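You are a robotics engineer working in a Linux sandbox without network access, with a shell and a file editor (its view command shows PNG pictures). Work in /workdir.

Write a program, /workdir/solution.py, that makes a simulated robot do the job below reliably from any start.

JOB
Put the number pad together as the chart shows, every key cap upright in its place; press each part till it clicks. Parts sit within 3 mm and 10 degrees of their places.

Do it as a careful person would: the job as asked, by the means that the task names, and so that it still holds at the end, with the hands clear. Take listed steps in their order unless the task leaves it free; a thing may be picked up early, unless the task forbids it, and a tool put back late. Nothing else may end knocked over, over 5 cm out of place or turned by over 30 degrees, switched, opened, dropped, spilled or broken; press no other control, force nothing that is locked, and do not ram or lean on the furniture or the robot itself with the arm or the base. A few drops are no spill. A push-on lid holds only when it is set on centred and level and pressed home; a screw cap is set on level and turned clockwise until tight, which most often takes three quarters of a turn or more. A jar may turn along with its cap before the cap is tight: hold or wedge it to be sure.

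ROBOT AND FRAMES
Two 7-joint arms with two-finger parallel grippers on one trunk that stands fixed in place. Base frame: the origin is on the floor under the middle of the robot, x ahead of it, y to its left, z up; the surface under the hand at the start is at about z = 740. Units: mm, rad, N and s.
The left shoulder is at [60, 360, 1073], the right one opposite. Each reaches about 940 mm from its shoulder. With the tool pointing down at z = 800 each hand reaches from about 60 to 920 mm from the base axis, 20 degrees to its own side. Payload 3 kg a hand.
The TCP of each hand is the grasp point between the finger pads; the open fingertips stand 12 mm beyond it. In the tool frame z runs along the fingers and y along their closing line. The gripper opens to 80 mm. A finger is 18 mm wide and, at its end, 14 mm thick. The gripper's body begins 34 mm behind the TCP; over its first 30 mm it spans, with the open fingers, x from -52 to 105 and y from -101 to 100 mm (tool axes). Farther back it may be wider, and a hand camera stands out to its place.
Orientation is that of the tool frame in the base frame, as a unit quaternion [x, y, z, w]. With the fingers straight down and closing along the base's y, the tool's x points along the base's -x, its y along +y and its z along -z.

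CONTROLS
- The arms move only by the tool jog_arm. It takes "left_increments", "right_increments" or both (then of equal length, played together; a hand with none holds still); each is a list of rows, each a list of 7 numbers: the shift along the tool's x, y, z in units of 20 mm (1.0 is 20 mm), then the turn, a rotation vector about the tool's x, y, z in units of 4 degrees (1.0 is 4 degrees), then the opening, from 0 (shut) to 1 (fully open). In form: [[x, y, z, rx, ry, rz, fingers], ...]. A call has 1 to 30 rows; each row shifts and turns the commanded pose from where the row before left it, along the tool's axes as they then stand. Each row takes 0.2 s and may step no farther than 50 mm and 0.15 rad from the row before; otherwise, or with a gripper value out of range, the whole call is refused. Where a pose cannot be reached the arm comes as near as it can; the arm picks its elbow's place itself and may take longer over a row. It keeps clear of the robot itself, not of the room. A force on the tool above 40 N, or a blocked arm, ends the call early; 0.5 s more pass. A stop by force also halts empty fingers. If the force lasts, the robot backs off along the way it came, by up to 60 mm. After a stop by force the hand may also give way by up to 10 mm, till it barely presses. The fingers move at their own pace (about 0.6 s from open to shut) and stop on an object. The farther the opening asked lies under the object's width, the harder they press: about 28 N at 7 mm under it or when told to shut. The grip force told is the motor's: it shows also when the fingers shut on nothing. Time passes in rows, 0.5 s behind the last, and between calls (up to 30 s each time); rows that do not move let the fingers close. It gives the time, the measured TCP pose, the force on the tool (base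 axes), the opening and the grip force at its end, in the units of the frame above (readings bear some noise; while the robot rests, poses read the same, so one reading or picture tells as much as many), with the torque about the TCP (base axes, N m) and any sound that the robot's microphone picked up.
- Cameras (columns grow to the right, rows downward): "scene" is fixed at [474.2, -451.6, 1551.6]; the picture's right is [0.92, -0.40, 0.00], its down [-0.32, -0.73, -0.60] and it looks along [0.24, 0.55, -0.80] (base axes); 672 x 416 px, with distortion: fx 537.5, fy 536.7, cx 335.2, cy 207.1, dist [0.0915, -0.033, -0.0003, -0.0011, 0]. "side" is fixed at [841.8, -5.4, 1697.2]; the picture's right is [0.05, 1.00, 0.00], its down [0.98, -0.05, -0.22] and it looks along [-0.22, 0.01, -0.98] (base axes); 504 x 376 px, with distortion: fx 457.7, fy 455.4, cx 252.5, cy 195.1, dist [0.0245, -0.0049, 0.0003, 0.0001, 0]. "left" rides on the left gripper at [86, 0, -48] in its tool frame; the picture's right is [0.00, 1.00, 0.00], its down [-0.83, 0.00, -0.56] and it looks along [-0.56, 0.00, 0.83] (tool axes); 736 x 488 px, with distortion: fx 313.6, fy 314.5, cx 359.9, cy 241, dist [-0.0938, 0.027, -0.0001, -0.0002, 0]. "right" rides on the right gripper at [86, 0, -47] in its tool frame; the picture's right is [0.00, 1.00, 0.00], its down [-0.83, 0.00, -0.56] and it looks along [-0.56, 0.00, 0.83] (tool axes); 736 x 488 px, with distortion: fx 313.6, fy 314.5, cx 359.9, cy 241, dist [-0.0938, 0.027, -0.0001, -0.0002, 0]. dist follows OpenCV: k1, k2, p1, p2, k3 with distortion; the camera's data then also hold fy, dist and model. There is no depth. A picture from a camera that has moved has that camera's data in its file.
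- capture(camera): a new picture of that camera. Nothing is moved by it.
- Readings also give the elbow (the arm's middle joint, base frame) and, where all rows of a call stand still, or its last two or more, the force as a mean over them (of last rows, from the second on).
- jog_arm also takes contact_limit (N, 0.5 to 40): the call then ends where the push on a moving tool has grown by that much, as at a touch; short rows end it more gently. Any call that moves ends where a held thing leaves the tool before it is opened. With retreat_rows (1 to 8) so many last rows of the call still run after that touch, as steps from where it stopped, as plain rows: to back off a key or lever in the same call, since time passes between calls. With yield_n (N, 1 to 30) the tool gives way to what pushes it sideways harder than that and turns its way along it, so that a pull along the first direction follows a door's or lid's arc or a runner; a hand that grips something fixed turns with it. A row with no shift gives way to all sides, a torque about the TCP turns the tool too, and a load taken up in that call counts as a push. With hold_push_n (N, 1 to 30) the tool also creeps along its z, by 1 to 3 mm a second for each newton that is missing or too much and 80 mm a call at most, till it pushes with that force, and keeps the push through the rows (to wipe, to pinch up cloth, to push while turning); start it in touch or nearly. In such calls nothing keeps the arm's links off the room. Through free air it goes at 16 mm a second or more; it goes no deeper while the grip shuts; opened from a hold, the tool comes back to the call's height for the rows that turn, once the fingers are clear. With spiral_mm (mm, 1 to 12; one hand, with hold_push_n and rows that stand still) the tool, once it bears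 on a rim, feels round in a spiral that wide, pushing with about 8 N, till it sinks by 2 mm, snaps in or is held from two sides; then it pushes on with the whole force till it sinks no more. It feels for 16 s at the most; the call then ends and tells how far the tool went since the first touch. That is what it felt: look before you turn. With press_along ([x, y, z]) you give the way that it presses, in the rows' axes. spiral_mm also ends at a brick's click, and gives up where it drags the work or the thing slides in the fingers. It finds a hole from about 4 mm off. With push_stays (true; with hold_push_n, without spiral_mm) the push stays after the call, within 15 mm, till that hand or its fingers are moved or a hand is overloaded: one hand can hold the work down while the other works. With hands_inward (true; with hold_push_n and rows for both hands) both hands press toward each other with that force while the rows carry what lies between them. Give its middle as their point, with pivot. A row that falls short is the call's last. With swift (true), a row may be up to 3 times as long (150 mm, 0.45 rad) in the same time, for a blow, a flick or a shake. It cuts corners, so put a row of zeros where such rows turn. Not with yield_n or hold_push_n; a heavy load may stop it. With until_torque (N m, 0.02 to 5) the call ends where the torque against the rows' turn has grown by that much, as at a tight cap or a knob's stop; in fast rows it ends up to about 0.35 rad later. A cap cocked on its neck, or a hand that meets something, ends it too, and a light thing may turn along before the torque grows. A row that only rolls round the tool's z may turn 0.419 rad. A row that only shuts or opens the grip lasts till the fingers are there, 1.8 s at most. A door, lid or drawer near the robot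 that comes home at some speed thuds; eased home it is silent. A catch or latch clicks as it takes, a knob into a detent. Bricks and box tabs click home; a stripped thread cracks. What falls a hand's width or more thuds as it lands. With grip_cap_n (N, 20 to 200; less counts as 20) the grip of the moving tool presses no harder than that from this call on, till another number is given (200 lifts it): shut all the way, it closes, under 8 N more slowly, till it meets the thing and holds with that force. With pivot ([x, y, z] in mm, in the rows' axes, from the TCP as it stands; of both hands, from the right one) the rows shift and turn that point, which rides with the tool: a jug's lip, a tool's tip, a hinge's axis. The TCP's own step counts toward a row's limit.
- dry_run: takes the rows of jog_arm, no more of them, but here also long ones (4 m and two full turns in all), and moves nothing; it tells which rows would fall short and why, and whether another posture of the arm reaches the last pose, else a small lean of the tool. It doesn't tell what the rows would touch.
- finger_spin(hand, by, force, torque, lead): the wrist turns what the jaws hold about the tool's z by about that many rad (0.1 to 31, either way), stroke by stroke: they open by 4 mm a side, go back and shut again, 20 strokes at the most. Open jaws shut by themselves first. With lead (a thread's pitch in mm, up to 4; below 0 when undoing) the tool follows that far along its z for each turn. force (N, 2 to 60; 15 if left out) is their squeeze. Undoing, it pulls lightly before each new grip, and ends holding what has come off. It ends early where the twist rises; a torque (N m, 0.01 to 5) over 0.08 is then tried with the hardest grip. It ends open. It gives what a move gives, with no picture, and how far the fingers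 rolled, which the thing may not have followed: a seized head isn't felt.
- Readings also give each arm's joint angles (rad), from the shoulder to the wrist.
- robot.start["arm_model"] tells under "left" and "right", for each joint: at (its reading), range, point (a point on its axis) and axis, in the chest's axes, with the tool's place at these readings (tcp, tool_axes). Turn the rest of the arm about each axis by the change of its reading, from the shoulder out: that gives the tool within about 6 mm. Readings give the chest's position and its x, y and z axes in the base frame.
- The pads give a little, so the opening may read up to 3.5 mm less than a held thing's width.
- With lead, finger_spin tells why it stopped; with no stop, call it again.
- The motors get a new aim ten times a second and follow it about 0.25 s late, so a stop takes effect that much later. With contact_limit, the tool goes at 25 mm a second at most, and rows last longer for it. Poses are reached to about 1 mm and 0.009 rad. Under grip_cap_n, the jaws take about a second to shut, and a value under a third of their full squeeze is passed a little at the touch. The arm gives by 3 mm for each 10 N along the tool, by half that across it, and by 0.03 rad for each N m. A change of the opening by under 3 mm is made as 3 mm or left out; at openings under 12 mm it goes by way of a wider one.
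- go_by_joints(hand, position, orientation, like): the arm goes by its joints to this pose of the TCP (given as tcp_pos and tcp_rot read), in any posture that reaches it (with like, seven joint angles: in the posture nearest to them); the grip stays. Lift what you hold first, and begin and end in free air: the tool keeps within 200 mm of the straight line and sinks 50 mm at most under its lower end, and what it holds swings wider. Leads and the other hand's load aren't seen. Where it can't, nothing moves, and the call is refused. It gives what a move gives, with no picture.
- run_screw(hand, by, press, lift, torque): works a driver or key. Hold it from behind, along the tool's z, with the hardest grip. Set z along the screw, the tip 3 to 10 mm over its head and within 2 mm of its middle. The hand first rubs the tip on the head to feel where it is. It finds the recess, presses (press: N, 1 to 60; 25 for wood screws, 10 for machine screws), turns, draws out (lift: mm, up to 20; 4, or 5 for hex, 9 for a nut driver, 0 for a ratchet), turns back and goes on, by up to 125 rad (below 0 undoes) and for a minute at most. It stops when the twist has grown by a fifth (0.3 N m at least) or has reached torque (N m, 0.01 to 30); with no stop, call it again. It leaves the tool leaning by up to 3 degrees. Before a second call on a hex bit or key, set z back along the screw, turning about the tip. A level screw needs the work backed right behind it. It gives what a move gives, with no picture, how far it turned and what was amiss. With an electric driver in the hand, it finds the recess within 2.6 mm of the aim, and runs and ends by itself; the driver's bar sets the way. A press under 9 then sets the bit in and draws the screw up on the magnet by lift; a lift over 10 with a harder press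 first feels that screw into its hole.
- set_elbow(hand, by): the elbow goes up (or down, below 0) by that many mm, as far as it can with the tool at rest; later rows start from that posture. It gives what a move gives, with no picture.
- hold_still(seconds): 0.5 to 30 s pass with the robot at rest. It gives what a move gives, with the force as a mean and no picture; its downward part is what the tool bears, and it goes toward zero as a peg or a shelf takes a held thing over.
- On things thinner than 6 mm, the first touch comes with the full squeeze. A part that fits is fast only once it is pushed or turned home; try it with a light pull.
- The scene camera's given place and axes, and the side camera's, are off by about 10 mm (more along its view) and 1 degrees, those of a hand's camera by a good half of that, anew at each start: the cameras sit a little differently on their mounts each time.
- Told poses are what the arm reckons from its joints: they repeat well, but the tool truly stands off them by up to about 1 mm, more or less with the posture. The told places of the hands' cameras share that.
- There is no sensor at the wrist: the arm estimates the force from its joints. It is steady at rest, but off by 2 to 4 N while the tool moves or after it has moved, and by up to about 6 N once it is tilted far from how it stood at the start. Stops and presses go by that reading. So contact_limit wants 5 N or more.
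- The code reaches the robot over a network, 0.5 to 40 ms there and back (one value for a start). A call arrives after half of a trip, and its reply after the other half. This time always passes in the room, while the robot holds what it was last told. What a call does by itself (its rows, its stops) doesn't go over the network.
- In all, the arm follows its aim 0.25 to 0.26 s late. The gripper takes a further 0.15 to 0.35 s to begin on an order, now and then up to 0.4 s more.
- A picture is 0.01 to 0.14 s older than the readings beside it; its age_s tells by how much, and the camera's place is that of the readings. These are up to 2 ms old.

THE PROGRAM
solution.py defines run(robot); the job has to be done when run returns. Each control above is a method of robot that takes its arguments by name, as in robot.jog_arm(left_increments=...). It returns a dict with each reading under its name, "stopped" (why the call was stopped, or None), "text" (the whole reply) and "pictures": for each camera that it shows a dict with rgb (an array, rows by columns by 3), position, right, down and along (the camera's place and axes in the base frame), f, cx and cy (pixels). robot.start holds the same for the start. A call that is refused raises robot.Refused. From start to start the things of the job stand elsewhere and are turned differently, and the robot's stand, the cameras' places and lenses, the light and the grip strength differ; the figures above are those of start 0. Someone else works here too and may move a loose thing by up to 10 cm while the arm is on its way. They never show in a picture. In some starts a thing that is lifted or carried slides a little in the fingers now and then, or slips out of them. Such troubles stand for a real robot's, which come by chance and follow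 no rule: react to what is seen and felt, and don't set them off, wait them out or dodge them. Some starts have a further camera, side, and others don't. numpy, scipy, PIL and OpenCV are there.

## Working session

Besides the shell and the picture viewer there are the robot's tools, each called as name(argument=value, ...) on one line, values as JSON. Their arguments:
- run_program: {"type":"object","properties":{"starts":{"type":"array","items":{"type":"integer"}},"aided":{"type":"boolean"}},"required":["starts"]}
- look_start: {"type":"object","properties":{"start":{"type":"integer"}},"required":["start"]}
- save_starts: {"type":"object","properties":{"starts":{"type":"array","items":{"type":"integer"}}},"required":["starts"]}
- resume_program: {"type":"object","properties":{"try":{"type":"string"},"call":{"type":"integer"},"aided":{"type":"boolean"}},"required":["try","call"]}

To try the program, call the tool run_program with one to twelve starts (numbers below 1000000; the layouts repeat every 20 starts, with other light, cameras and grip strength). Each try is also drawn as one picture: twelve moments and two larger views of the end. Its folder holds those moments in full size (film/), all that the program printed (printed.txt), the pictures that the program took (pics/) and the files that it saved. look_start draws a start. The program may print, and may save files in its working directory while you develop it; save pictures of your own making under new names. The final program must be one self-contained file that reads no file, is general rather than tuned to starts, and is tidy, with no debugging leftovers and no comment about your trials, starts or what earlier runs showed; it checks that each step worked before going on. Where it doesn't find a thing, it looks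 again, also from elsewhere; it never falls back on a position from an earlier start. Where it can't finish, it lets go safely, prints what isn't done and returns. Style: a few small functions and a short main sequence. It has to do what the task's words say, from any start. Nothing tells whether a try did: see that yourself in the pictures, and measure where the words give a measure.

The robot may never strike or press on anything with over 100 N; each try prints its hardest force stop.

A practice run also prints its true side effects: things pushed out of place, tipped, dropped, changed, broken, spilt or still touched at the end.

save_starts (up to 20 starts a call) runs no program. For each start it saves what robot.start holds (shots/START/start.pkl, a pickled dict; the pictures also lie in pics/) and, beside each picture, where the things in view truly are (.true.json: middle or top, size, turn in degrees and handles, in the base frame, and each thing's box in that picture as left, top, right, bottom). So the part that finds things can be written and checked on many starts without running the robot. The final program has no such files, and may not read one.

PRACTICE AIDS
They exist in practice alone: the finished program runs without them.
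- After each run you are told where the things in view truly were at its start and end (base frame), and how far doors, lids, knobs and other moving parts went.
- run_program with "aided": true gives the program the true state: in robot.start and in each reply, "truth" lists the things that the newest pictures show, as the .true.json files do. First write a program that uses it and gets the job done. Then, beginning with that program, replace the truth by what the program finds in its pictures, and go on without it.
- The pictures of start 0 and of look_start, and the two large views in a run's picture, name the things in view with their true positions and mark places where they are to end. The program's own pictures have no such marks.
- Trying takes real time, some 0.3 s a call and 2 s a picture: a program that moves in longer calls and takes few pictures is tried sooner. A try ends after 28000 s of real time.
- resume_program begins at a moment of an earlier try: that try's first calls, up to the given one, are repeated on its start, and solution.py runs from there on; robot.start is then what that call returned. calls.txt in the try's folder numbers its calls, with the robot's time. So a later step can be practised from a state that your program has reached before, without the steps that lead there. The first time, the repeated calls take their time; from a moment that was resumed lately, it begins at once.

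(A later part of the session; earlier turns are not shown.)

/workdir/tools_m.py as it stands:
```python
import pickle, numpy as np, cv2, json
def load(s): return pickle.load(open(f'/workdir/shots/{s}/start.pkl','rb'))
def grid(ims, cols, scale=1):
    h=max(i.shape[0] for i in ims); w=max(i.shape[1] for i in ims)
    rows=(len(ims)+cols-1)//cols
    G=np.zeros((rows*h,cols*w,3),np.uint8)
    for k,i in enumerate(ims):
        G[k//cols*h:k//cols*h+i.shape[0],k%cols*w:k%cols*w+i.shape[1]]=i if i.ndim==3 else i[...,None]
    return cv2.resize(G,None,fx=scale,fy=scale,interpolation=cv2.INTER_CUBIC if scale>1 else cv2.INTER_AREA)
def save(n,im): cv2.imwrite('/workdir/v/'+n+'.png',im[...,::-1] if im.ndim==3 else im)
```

View /workdir/v/s0.png

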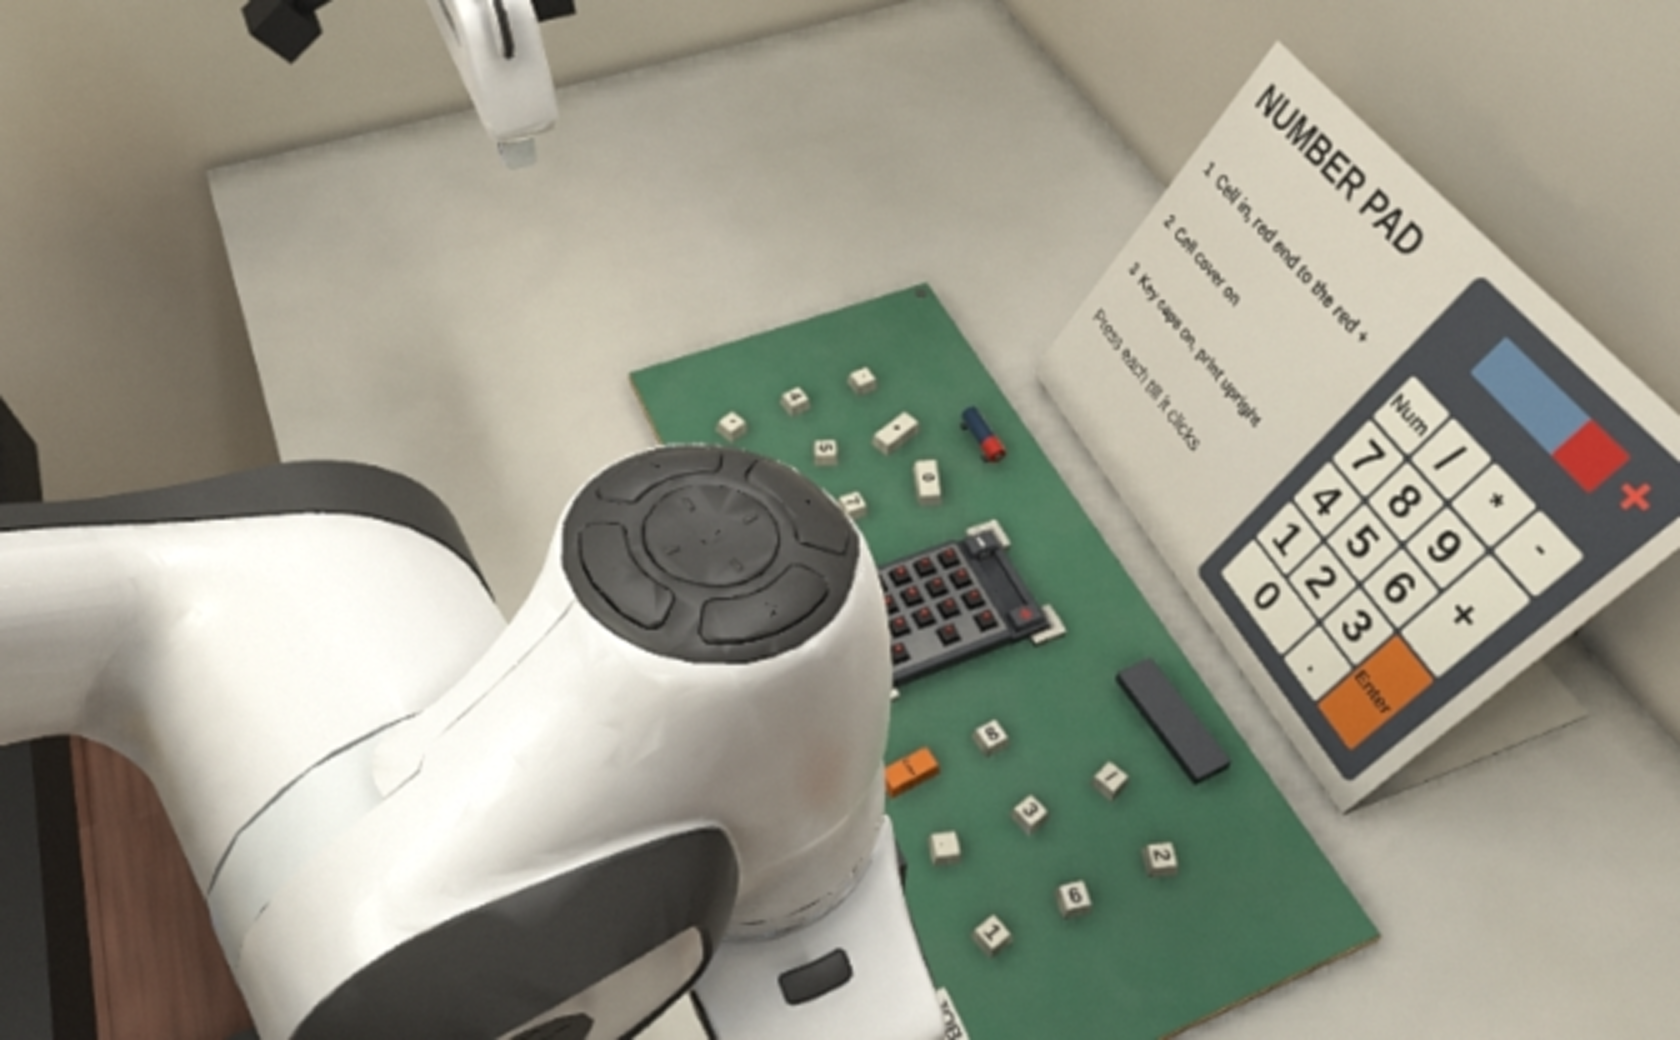

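View /workdir/v/scene0.png

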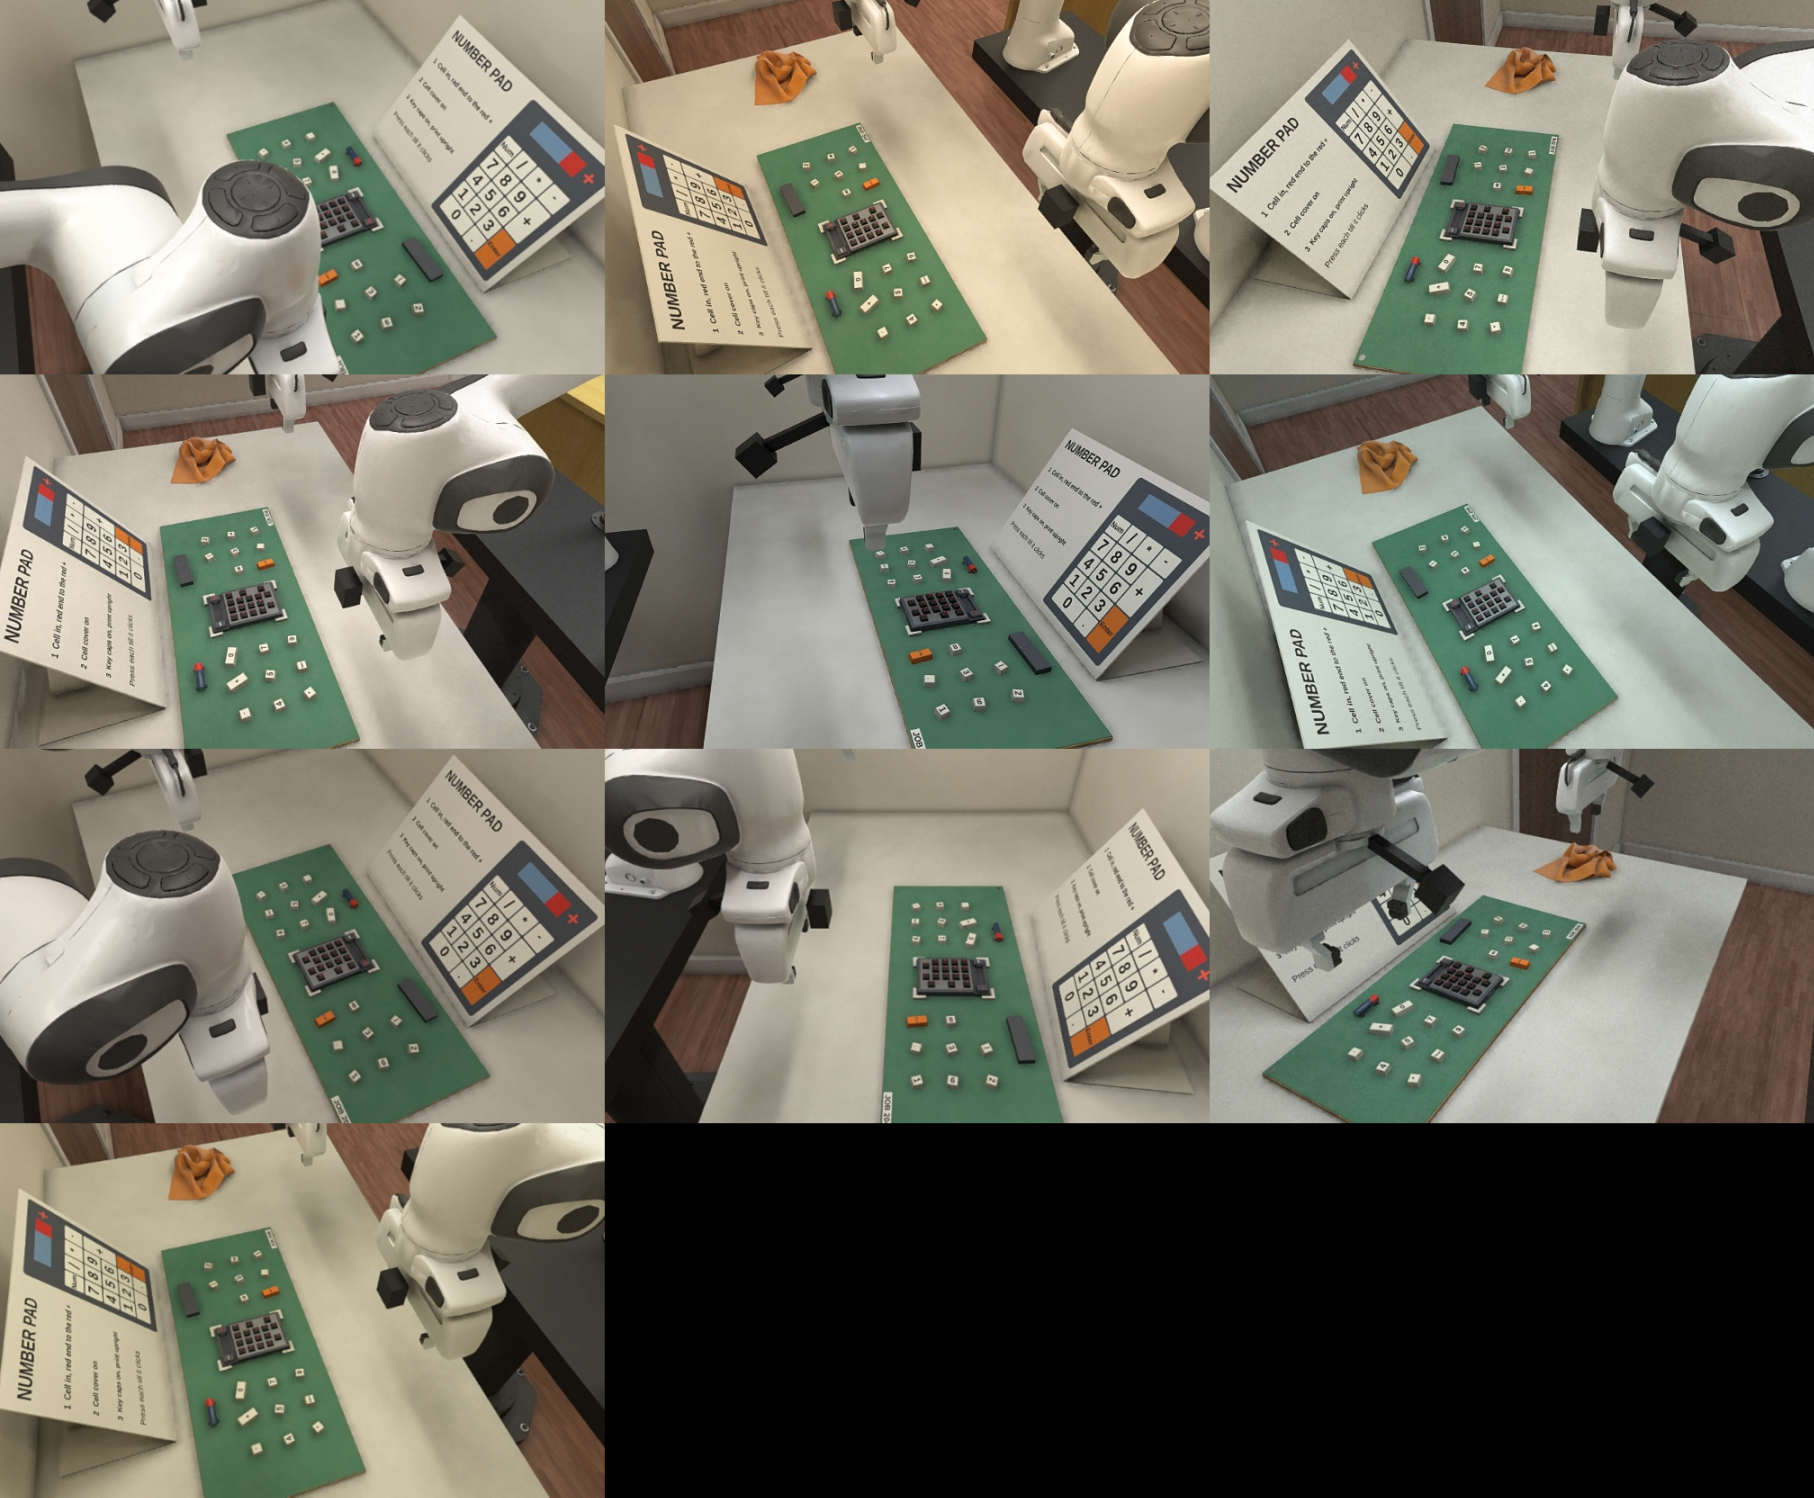

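View /workdir/v/side0.png

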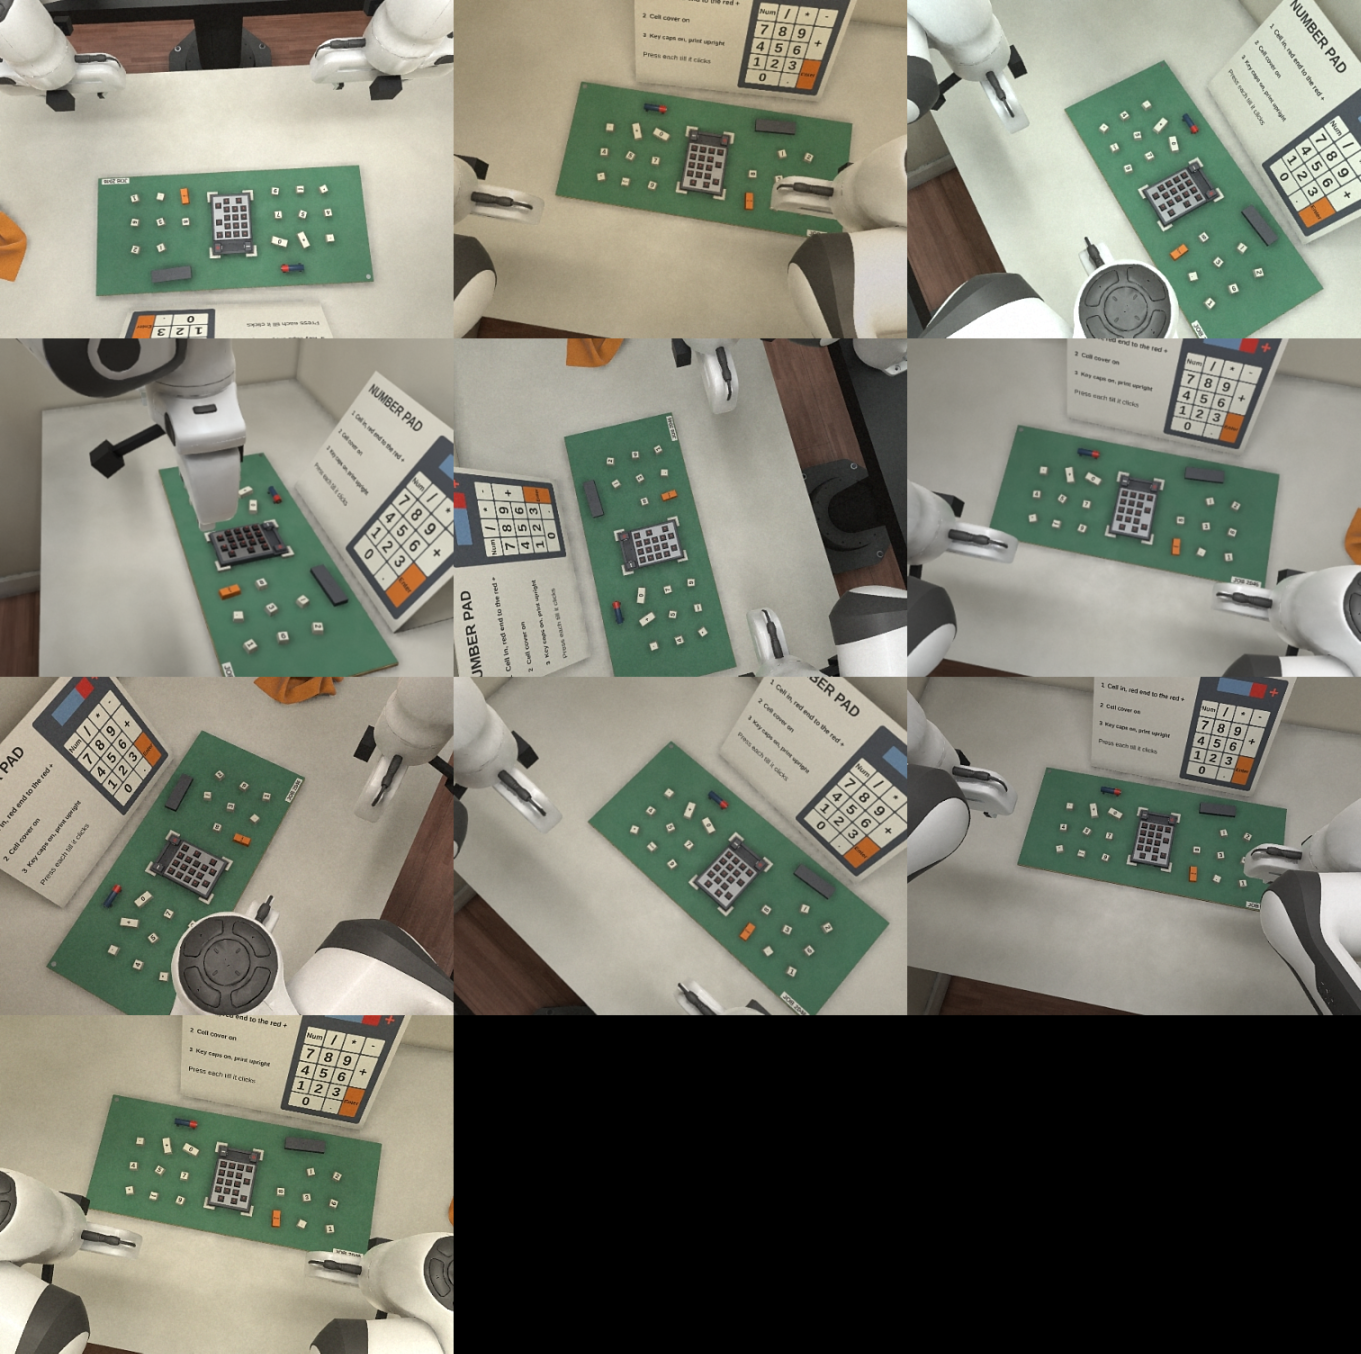

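```bash
cd /workdir; python3 -c "
from tools_m import *
import glob
for s in range(20):
    T={}
    for f in glob.glob(f'shots/{s}/pics/*.true.json'):
        for t in json.load(open(f))['things']:
            T[(t['name'],tuple(t['centre']))]=t
    print(s,len(T))
    L=sorted(T.values(),key=lambda t:(t['name'],round(t['centre'][1]/58),t['centre'][0]))
    print('  ',' | '.join(f\"{t['name'][:6]} {t['centre'][0]:.0f},{t['centre'][1]:.0f},{t['centre'][2]:.0f} {t['yaw']:.0f}\" for t in L))
"
```

```text
0 16
   cell c 849,-135,755 -86 | key ca 673,-216,755 -75 | key ca 729,-216,755 -10 | key ca 790,-215,755 -108 | key ca 731,-157,755 -74 | key ca 789,-157,755 -68 | key ca 734,-100,755 6 | key ca 673,110,755 -101 | key ca 728,113,755 -89 | key ca 672,168,755 -92 | key ca 730,169,755 -112 | key ca 674,222,755 -68 | key ca 729,227,755 -82 | key ca 787,226,755 -85 | penlig 849,135,757 -90 | wide k 790,111,755 -109
1 16
   cell c 849,-135,755 -86 | key ca 673,-216,755 -75 | key ca 729,-216,755 -10 | key ca 790,-215,755 -108 | key ca 731,-157,755 -74 | key ca 789,-157,755 -68 | key ca 734,-100,755 6 | key ca 673,110,755 -101 | key ca 728,113,755 -89 | key ca 672,168,755 -92 | key ca 730,169,755 -112 | key ca 674,222,755 -68 | key ca 729,227,755 -82 | key ca 787,226,755 -85 | penlig 849,135,757 -90 | wide k 790,111,755 -109
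2 16
   cell c 849,-135,755 -86 | key ca 673,-216,755 -75 | key ca 729,-216,755 -10 | key ca 790,-215,755 -108 | key ca 731,-157,755 -74 | key ca 789,-157,755 -68 | key ca 733,-100,755 6 | key ca 673,110,755 -101 | key ca 728,113,755 -89 | key ca 672,168,755 -92 | key ca 730,169,755 -112 | key ca 674,222,755 -68 | key ca 729,227,755 -82 | key ca 787,226,755 -85 | penlig 849,135,757 -90 | wide k 790,111,755 -109
3 16
   cell c 849,-135,755 -86 | key ca 673,-216,755 -75 | key ca 729,-216,755 -10 | key ca 790,-215,755 -108 | key ca 731,-157,755 -74 | key ca 789,-157,755 -68 | key ca 733,-100,755 6 | key ca 673,110,755 -101 | key ca 728,113,755 -89 | key ca 672,168,755 -92 | key ca 730,169,755 -112 | key ca 674,222,755 -68 | key ca 729,227,755 -82 | key ca 787,226,755 -85 | penlig 849,135,757 -90 | wide k 790,111,755 -109
4 16
   cell c 849,-135,755 -86 | key ca 673,-216,755 -75 | key ca 729,-216,755 -10 | key ca 790,-215,755 -108 | key ca 731,-157,755 -74 | key ca 789,-157,755 -68 | key ca 733,-100,755 6 | key ca 673,110,755 -101 | key ca 728,113,755 -89 | key ca 672,168,755 -92 | key ca 730,169,755 -112 | key ca 674,222,755 -68 | key ca 729,227,755 -82 | key ca 787,226,755 -85 | penlig 849,135,757 -90 | wide k 790,111,755 -109
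5 16
   cell c 849,-135,755 -86 | key ca 673,-216,755 -75 | key ca 729,-216,755 -10 | key ca 790,-215,755 -108 | key ca 731,-157,755 -74 | key ca 789,-157,755 -68 | key ca 733,-100,755 6 | key ca 673,110,755 -101 | key ca 728,113,755 -89 | key ca 672,168,755 -92 | key ca 730,169,755 -112 | key ca 674,222,755 -68 | key ca 729,227,755 -82 | key ca 787,226,755 -85 | penlig 849,135,757 -90 | wide k 790,111,755 -109
6 16
   cell c 849,-135,755 -86 | key ca 673,-216,755 -75 | key ca 729,-216,755 -10 | key ca 790,-215,755 -108 | key ca 731,-157,755 -74 | key ca 789,-157,755 -68 | key ca 733,-100,755 6 | key ca 673,110,755 -101 | key ca 728,113,755 -89 | key ca 672,168,755 -92 | key ca 730,169,755 -112 | key ca 674,222,755 -68 | key ca 729,227,755 -82 | key ca 787,226,755 -85 | penlig 849,135,757 -90 | wide k 790,111,755 -109
7 16
   cell c 849,-135,755 -86 | key ca 673,-216,755 -75 | key ca 729,-216,755 -10 | key ca 790,-215,755 -108 | key ca 731,-157,755 -74 | key ca 789,-157,755 -68 | key ca 733,-100,755 6 | key ca 673,110,755 -101 | key ca 728,113,755 -89 | key ca 672,168,755 -92 | key ca 730,169,755 -112 | key ca 674,222,755 -68 | key ca 729,227,755 -82 | key ca 787,226,755 -85 | penlig 849,135,757 -90 | wide k 790,111,755 -109
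8 16
   cell c 849,-135,755 -86 | key ca 673,-216,755 -75 | key ca 729,-216,755 -10 | key ca 790,-215,755 -108 | key ca 731,-157,755 -74 | key ca 789,-157,755 -68 | key ca 733,-100,755 6 | key ca 673,110,755 -101 | key ca 728,113,755 -89 | key ca 672,168,755 -92 | key ca 730,169,755 -112 | key ca 674,222,755 -68 | key ca 729,227,755 -82 | key ca 787,226,755 -85 | penlig 849,135,757 -90 | wide k 790,111,755 -109
9 16
   cell c 849,-135,755 -86 | key ca 673,-216,755 -75 | key ca 729,-216,755 -10 | key ca 790,-215,755 -108 | key ca 731,-157,755 -74 | key ca 789,-157,755 -68 | key ca 733,-100,755 6 | key ca 673,110,755 -101 | key ca 728,113,755 -89 | key ca 672,168,755 -92 | key ca 730,169,755 -112 | key ca 674,222,755 -68 | key ca 729,227,755 -82 | key ca 787,226,755 -85 | penlig 849,135,757 -90 | wide k 790,111,755 -109
10 16
   cell c 849,-135,755 -86 | key ca 673,-216,755 -75 | key ca 729,-216,755 -10 | key ca 790,-215,755 -108 | key ca 731,-157,755 -74 | key ca 789,-157,755 -68 | key ca 733,-100,755 6 | key ca 673,110,755 -101 | key ca 728,113,755 -89 | key ca 672,168,755 -92 | key ca 730,169,755 -112 | key ca 674,222,755 -68 | key ca 729,227,755 -82 | key ca 787,226,755 -85 | penlig 849,135,757 -90 | wide k 790,111,755 -109
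11 16
   cell c 849,-135,755 -86 | key ca 673,-216,755 -75 | key ca 729,-216,755 -10 | key ca 790,-215,755 -108 | key ca 731,-157,755 -74 | key ca 789,-157,755 -68 | key ca 734,-100,755 6 | key ca 673,110,755 -101 | key ca 728,113,755 -89 | key ca 672,168,755 -92 | key ca 730,169,755 -112 | key ca 674,222,755 -68 | key ca 729,227,755 -82 | key ca 787,226,755 -85 | penlig 849,135,757 -90 | wide k 790,111,755 -109
12 16
   cell c 849,-135,755 -86 | key ca 673,-216,755 -75 | key ca 729,-216,755 -10 | key ca 790,-215,755 -108 | key ca 731,-157,755 -74 | key ca 789,-157,755 -68 | key ca 733,-100,755 6 | key ca 673,110,755 -101 | key ca 728,113,755 -89 | key ca 672,168,755 -92 | key ca 730,169,755 -112 | key ca 674,222,755 -68 | key ca 729,227,755 -82 | key ca 787,226,755 -85 | penlig 849,135,757 -90 | wide k 790,111,755 -109
13 16
   cell c 849,-135,755 -86 | key ca 673,-216,755 -75 | key ca 729,-216,755 -10 | key ca 790,-215,755 -108 | key ca 731,-157,755 -74 | key ca 789,-157,755 -68 | key ca 733,-100,755 6 | key ca 673,110,755 -101 | key ca 728,113,755 -89 | key ca 672,168,755 -92 | key ca 730,169,755 -112 | key ca 674,222,755 -68 | key ca 729,227,755 -82 | key ca 787,226,755 -85 | penlig 849,135,757 -90 | wide k 790,111,755 -109
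14 16
   cell c 849,-135,755 -86 | key ca 673,-216,755 -75 | key ca 729,-216,755 -10 | key ca 790,-215,755 -108 | key ca 731,-157,755 -74 | key ca 789,-157,755 -68 | key ca 733,-100,755 6 | key ca 673,110,755 -101 | key ca 728,113,755 -89 | key ca 672,168,755 -92 | key ca 730,169,755 -112 | key ca 674,222,755 -68 | key ca 729,227,755 -82 | key ca 787,226,755 -85 | penlig 849,135,757 -90 | wide k 790,111,755 -109
15 16
   cell c 849,-135,755 -86 | key ca 673,-216,755 -75 | key ca 729,-216,755 -10 | key ca 790,-215,755 -108 | key ca 731,-157,755 -74 | key ca 789,-157,755 -68 | key ca 734,-100,755 6 | key ca 673,110,755 -101 | key ca 728,113,755 -89 | key ca 672,168,755 -92 | key ca 730,169,755 -112 | key ca 674,222,755 -68 | key ca 729,227,755 -82 | key ca 787,226,755 -85 | penlig 849,135,757 -90 | wide k 790,111,755 -109
16 16
   cell c 849,-135,755 -86 | key ca 673,-216,755 -75 | key ca 729,-216,755 -10 | key ca 790,-215,755 -108 | key ca 731,-157,755 -74 | key ca 789,-157,755 -68 | key ca 733,-100,755 6 | key ca 673,110,755 -101 | key ca 728,113,755 -89 | key ca 672,168,755 -92 | key ca 730,169,755 -112 | key ca 674,222,755 -68 | key ca 729,227,755 -82 | key ca 787,226,755 -85 | penlig 849,135,757 -90 | wide k 790,111,755 -109
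17 16
   cell c 849,-135,755 -86 | key ca 673,-216,755 -75 | key ca 729,-216,755 -10 | key ca 790,-215,755 -108 | key ca 731,-157,755 -74 | key ca 789,-157,755 -68 | key ca 734,-100,755 6 | key ca 673,110,755 -101 | key ca 728,113,755 -89 | key ca 672,168,755 -92 | key ca 730,169,755 -112 | key ca 674,222,755 -68 | key ca 729,227,755 -82 | key ca 787,226,755 -85 | penlig 849,135,757 -90 | wide k 790,111,755 -109
18 16
   cell c 849,-135,755 -86 | key ca 673,-216,755 -75 | key ca 729,-216,755 -10 | key ca 790,-215,755 -108 | key ca 731,-157,755 -74 | key ca 789,-157,755 -68 | key ca 733,-100,755 6 | key ca 673,110,755 -101 | key ca 728,113,755 -89 | key ca 672,168,755 -92 | key ca 730,169,755 -112 | key ca 674,222,755 -68 | key ca 729,227,755 -82 | key ca 787,226,755 -85 | penlig 849,135,757 -90 | wide k 790,111,755 -109
19 16
   cell c 849,-135,755 -86 | key ca 673,-216,755 -75 | key ca 729,-216,755 -10 | key ca 790,-215,755 -108 | key ca 731,-157,755 -74 | key ca 789,-157,755 -68 | key ca 733,-100,755 6 | key ca 673,110,755 -101 | key ca 728,113,755 -89 | key ca 672,168,755 -92 | key ca 730,169,755 -112 | key ca 674,222,755 -68 | key ca 729,227,755 -82 | key ca 787,226,755 -85 | penlig 849,135,757 -90 | wide k 790,111,755 -109
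```

View /workdir/v/side1.png

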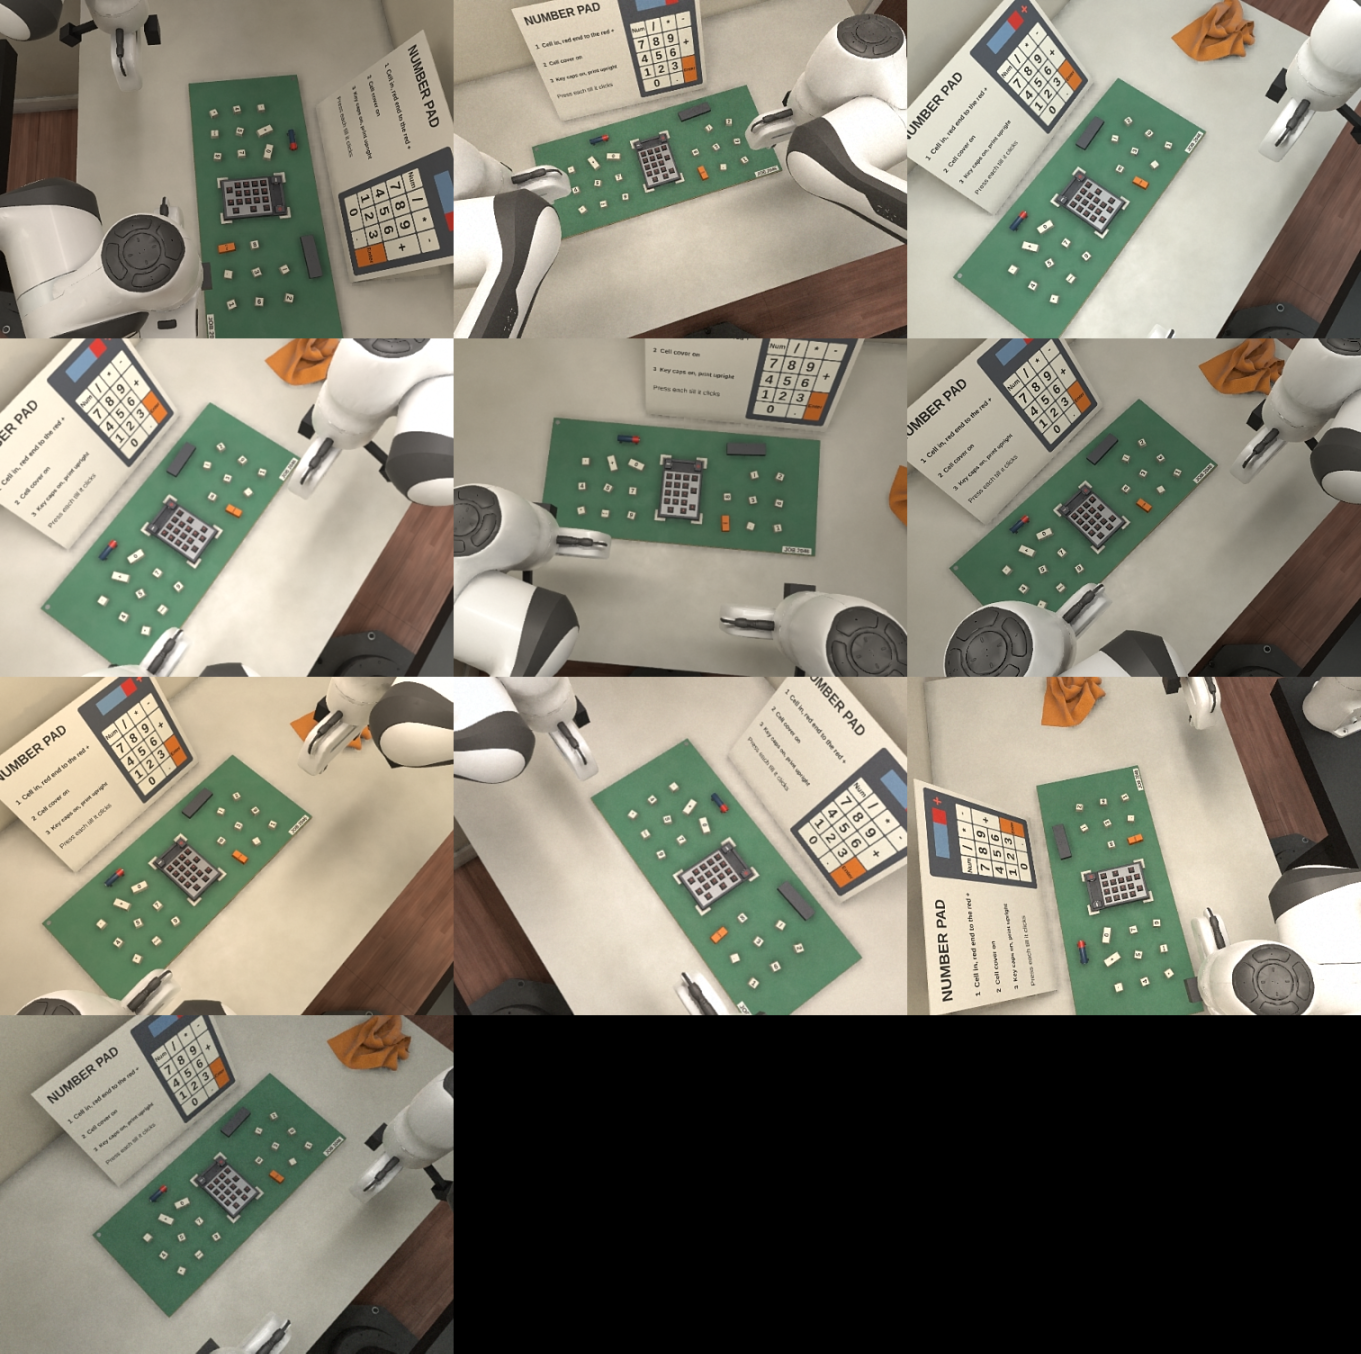

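look_start(start=13)

```text
time_s: 0.0
left_tcp_pos: [575.6, 274.4, 1021.6]
left_tcp_rot: [-0.001, 1.0, 0.0, 0.0]
left_force: [0.0, 0.0, 0.0]
left_wrist_torque: [0.0, 0.0, 0.0]
left_finger_gap: 79.9
left_finger_force: 0.2
left_joint angles: [0.122, -0.017, 0.042, 2.225, 0.0, 0.935, 0.166]
left_elbow: [136.1, 347.1, 1389.9]
right_tcp_pos: [554.4, -172.0, 1071.9]
right_tcp_rot: [0.001, 1.0, 0.001, 0.001]
right_force: [0.0, 0.0, 0.0]
right_wrist_torque: [0.0, 0.0, 0.0]
right_finger_gap: 79.9
right_finger_force: 0.0
right_joint angles: [0.283, -0.056, 0.079, 2.135, 0.005, 1.061, 0.361]
right_elbow: [119.9, -335.8, 1393.0]
chest position: [-0.0, -0.1, 1073.0]
chest axes: [[1.0, -0.0002, 0.0], [0.0002, 1.0, 0.0], [0.0, 0.0, 1.0]]
pictures: runs/002_start13/pics/000_scene.png, runs/002_start13/pics/000_right.png, runs/002_start13/pics/000_left.png, runs/002_start13/pics/000_side.png
```

```bash
cd /workdir; mkdir -p dev; cat > dev/base0.py <<'E'
import numpy as np, pickle, cv2
from scipy.spatial.transform import Rotation as Rot
DOWN = np.diag([-1.0, 1.0, -1.0])
def rz(a): return Rot.from_euler('z', a, degrees=True).as_matrix()
def ry(a): return Rot.from_euler('y', a, degrees=True).as_matrix()
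def rx(a): return Rot.from_euler('x', a, degrees=True).as_matrix()
LOG=[]
class Arm:
    def __init__(s, robot, side):
        s.robot, s.side = robot, side
        s.r = robot.start; s.g = s.r[side+'_finger_gap']/80
        s.g=min(1,s.g)
        s.p, s.R = s.pose()
    def pose(s):
        return np.array(s.r[s.side+'_tcp_pos'],float), Rot.from_quat(s.r[s.side+'_tcp_rot']).as_matrix()
    def rows(s, p, R, g, step=30, n=None):
        rv = Rot.from_matrix(s.R.T@R).as_rotvec()
        if n is None: n = max(1,int(np.ceil(max(np.linalg.norm(p-s.p)/step, np.linalg.norm(rv)/0.12))))
        d=(p-s.p)/n; out=[]; Rc=s.R
        for i in range(n):
            out.append([*(Rc.T@d/20), *(np.degrees(rv)/n/4), g]); Rc=Rc@Rot.from_rotvec(rv/n).as_matrix()
        s.p,s.R,s.g=np.array(p,float),R,g
        return [[float(x) for x in r] for r in out]
    def go(s,p=None,R=None,g=None,step=30,n=None,still=0,**kw):
        p=s.p if p is None else np.array(p,float); R=s.R if R is None else R; g=s.g if g is None else g
        rows=s.rows(p,R,g,step,n)+[[0,0,0,0,0,0,g]]*still
        for i in range(0,len(rows),30):
            s.r=s.robot.jog_arm(**{s.side+'_increments':rows[i:i+30]},**kw)
            if s.r['stopped']: break
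        mp,mR=s.pose()
        print(s.side,'go',np.round(p,1),'g',round(g*80,1),'err',np.round(mp-p,2),np.round(np.degrees(Rot.from_matrix(mR@R.T).as_rotvec()),2),'F',s.r[s.side+'_force'],'gap',s.r[s.side+'_finger_gap'],s.r[s.side+'_finger_force'],'t',s.r['time_s'],s.r['stopped'] or '',{k:v for k,v in s.r.items() if 'sound' in k})
        return s.r
    def shot(s,tag=''):
        r=s.robot.capture(camera=s.side)
        LOG.append(dict(tag=tag,side=s.side,cap=r,arm={k:v for k,v in s.r.items() if k!='pictures'}))
        return r
def dump(): pickle.dump(LOG,open('log.pkl','wb'))
E
cat dev/base0.py > solution.py; cat >> solution.py <<'E'
def run(robot):
    print(robot.start.get('truth'))
    L=Arm(robot,'left'); R=Arm(robot,'right')
    r=L.go([700,170,900],DOWN)
    print(r['text']); print(list(r), list(r.get('pictures',{})))
    r=L.shot('a'); print(r['text']); print(list(r))
    R.go([600,-300,1000],DOWN)
    L.go([750,0,870],DOWN); L.shot('pad')
    L.go([780,0,830],DOWN); L.shot('pad')
    L.go([830,0,810],DOWN); L.shot('pad')
    L.go([730,0,800],DOWN); L.shot('pad')
    L.go([680,0,790],DOWN); L.shot('pad')
    L.go([680,0,860],DOWN);
    L.go([720,0,850],ry(34)@DOWN); L.shot('padtop')
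    L.go([770,0,830],ry(34)@DOWN); L.shot('padtop')
    L.go([700,170,870],ry(34)@DOWN); L.shot('capstop')
    L.go([730,170,850],DOWN); L.shot('caps')
    L.go([760,140,800],DOWN); L.shot('caps')
    L.go([830,135,800],DOWN,g=0.3); L.shot('cell')
    L.go([800,135,900],DOWN,g=0.0);  L.shot('shut')
    L.go([800,0,950],ry(-20)@DOWN,g=1);  L.shot('chart')
    L.go([600,300,1000],DOWN)
    R.go([730,-160,850],DOWN); R.shot('caps')
    R.go([830,-135,810],DOWN); R.shot('cover')
    R.go([730,-160,900],DOWN);
    dump()
E
```

```text
(no output)
```

run_program(starts=[0], aided=true)

```text
start 0: the program ran to its end; ended at 31 s after 36 calls; force stops 0; side effects: none; picture: runs/003_start0/film.png
truly, at the start (base frame, mm): penlight cell middle [849.0, 135.0, 757.0], turned -90.0 degrees; cell cover middle [849.0, -135.0, 755.0], turned -86.0 degrees; key cap middle [672.0, 168.0, 755.0], turned -92.0 degrees; key cap middle [789.0, -157.0, 755.0], turned -68.0 degrees; key cap middle [674.0, 222.0, 755.0], turned -68.0 degrees; key cap middle [787.0, 226.0, 755.0], turned -85.0 degrees; key cap middle [728.0, 113.0, 755.0], turned -89.0 degrees; key cap middle [734.0, -100.0, 755.0], turned 6.0 degrees; key cap middle [673.0, 110.0, 755.0], turned -101.0 degrees; key cap middle [729.0, 227.0, 755.0], turned -82.0 degrees; key cap middle [730.0, 169.0, 755.0], turned -112.0 degrees; key cap middle [729.0, -216.0, 755.0], turned -10.0 degrees; key cap middle [673.0, -216.0, 755.0], turned -75.0 degrees; key cap middle [790.0, -215.0, 755.0], turned -108.0 degrees; key cap middle [731.0, -157.0, 755.0], turned -74.0 degrees; wide key cap middle [790.0, 111.0, 755.0], turned -109.0 degrees
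truly, at the end (base frame, mm): penlight cell middle [849.0, 135.0, 757.0], turned -90.0 degrees; cell cover middle [849.0, -135.0, 755.0], turned -86.0 degrees; key cap middle [672.0, 168.0, 755.0], turned -92.0 degrees; key cap middle [789.0, -157.0, 755.0], turned -68.0 degrees; key cap middle [674.0, 222.0, 755.0], turned -68.0 degrees; key cap middle [787.0, 226.0, 755.0], turned -85.0 degrees; key cap middle [728.0, 113.0, 755.0], turned -89.0 degrees; key cap middle [734.0, -100.0, 755.0], turned 6.0 degrees; key cap middle [673.0, 110.0, 755.0], turned -101.0 degrees; key cap middle [729.0, 227.0, 755.0], turned -82.0 degrees; key cap middle [730.0, 169.0, 755.0], turned -112.0 degrees; key cap middle [729.0, -216.0, 755.0], turned -10.0 degrees; key cap middle [673.0, -216.0, 755.0], turned -75.0 degrees; key cap middle [790.0, -215.0, 755.0], turned -108.0 degrees; key cap middle [731.0, -157.0, 755.0], turned -74.0 degrees; wide key cap middle [790.0, 111.0, 755.0], turned -109.0 degrees
ht_force', 'right_wrist_torque', 'right_finger_gap', 'right_finger_force', 'right_joint angles', 'right_elbow', "left joints allow a turn about the tool's z of", 'chest position', 'chest axes', 'truth', 'pictures'] []
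taken
['stopped', 'text', 'taken', 'truth', 'pictures']
right go [ 600. -300. 1000.] g 80 err [0.1 0.3 0.5] [0.   0.23 0.  ] F [1.5, -0.2, 0.1] gap 80.0 0.0 t 3.5  {}
left go [750.   0. 870.] g 80 err [-0.4  0.7  0.8] [ 0.11  0.11 -0.11] F [-0.1, 1.6, -0.3] gap 80.0 0.2 t 5.2  {}
left go [780.   0. 830.] g 80 err [0.  0.2 0. ] [ 0.    0.11 -0.11] F [-0.4, 1.3, -0.9] gap 80.0 0.0 t 6.3  {}
left go [830.   0. 810.] g 80 err [-48.   1.  19.] [ 0.    0.   -0.11] F [-0.4, 0.7, 1.3] gap 80.0 0.0 t 7.2  {}
left go [730.   0. 800.] g 80 err [-48.3   1.4  19.7] [ 0.   -0.23 -0.11] F [1.6, 1.3, -0.1] gap 80.0 0.1 t 8.8  {}
left go [680.   0. 790.] g 80 err [-48.5   0.7  19.5] [ 0.   -0.11 -0.11] F [-0.9, -0.6, -0.3] gap 80.0 0.1 t 9.8  {}
left go [680.   0. 860.] g 80 err [-48.3   1.6  18.8] [ 0.    0.11 -0.11] F [-0.2, 0.1, 0.1] gap 80.0 0.0 t 10.9  {}
left go [720.   0. 850.] g 80 err [-53.3   1.4  20.2] [-0.14 -3.4  -0.08] F [0.0, -0.3, 1.7] gap 80.0 0.0 t 12.6  {}
left go [770.   0. 830.] g 80 err [-102.4    1.1   40. ] [-0.22 -3.51  0.07] F [1.5, 0.5, 2.3] gap 80.0 0.1 t 13.5  {}
left go [700. 170. 870.] g 80 err [-105.     1.6   35.2] [-0.22 -3.51  0.07] F [0.9, -1.5, -0.8] gap 80.0 0.0 t 15.7  {}
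left go [730. 170. 850.] g 80 err [-103.7    1.7   37.2] [-0.11 -3.55  0.11] F [-1.1, 1.1, -0.5] gap 80.0 0.0 t 17.2  {}
left go [760. 140. 800.] g 80 err [-100.4    1.7   38.1] [ 0.   -3.55  0.11] F [-1.0, 1.2, 0.1] gap 80.0 0.1 t 18.4  {}
left go [830. 135. 800.] g 24.0 err [-101.     1.4   43.6] [-0.11 -3.55  0.11] F [0.2, -0.9, 0.2] gap 23.8 0.0 t 19.5  {}
left go [800. 135. 900.] g 0.0 err [-107.4    1.    40.1] [-0.11 -3.55  0.11] F [-1.3, -0.7, -0.6] gap 0.0 22.0 t 20.9  {}
left go [800.   0. 950.] g 80 err [-110.3    1.6   40.6] [-0.13 -3.43  0.09] F [-2.1, 0.2, 0.2] gap 79.9 0.1 t 22.4  {}
left go [ 600.  300. 1000.] g 80 err [-113.5    2.4   28.5] [ 0.11 -3.67 -0.23] F [0.3, 0.2, 0.5] gap 79.9 0.1 t 25.8  {}
right go [ 730. -160.  850.] g 80 err [0.6 1.1 0.8] [-0.11  0.11  0.  ] F [1.8, -1.8, -0.6] gap 80.0 0.1 t 28.1  {}
right go [ 830. -135.  810.] g 80 err [0.  1.1 1.5] [0. 0. 0.] F [1.6, -2.4, -1.0] gap 80.0 0.0 t 29.5  {}
right go [ 730. -160.  900.] g 80 err [-0.7  0.4  0.4] [ 0.    0.   -0.11] F [0.7, -0.2, 1.2] gap 80.0 0.1 t 31.3  {}
```

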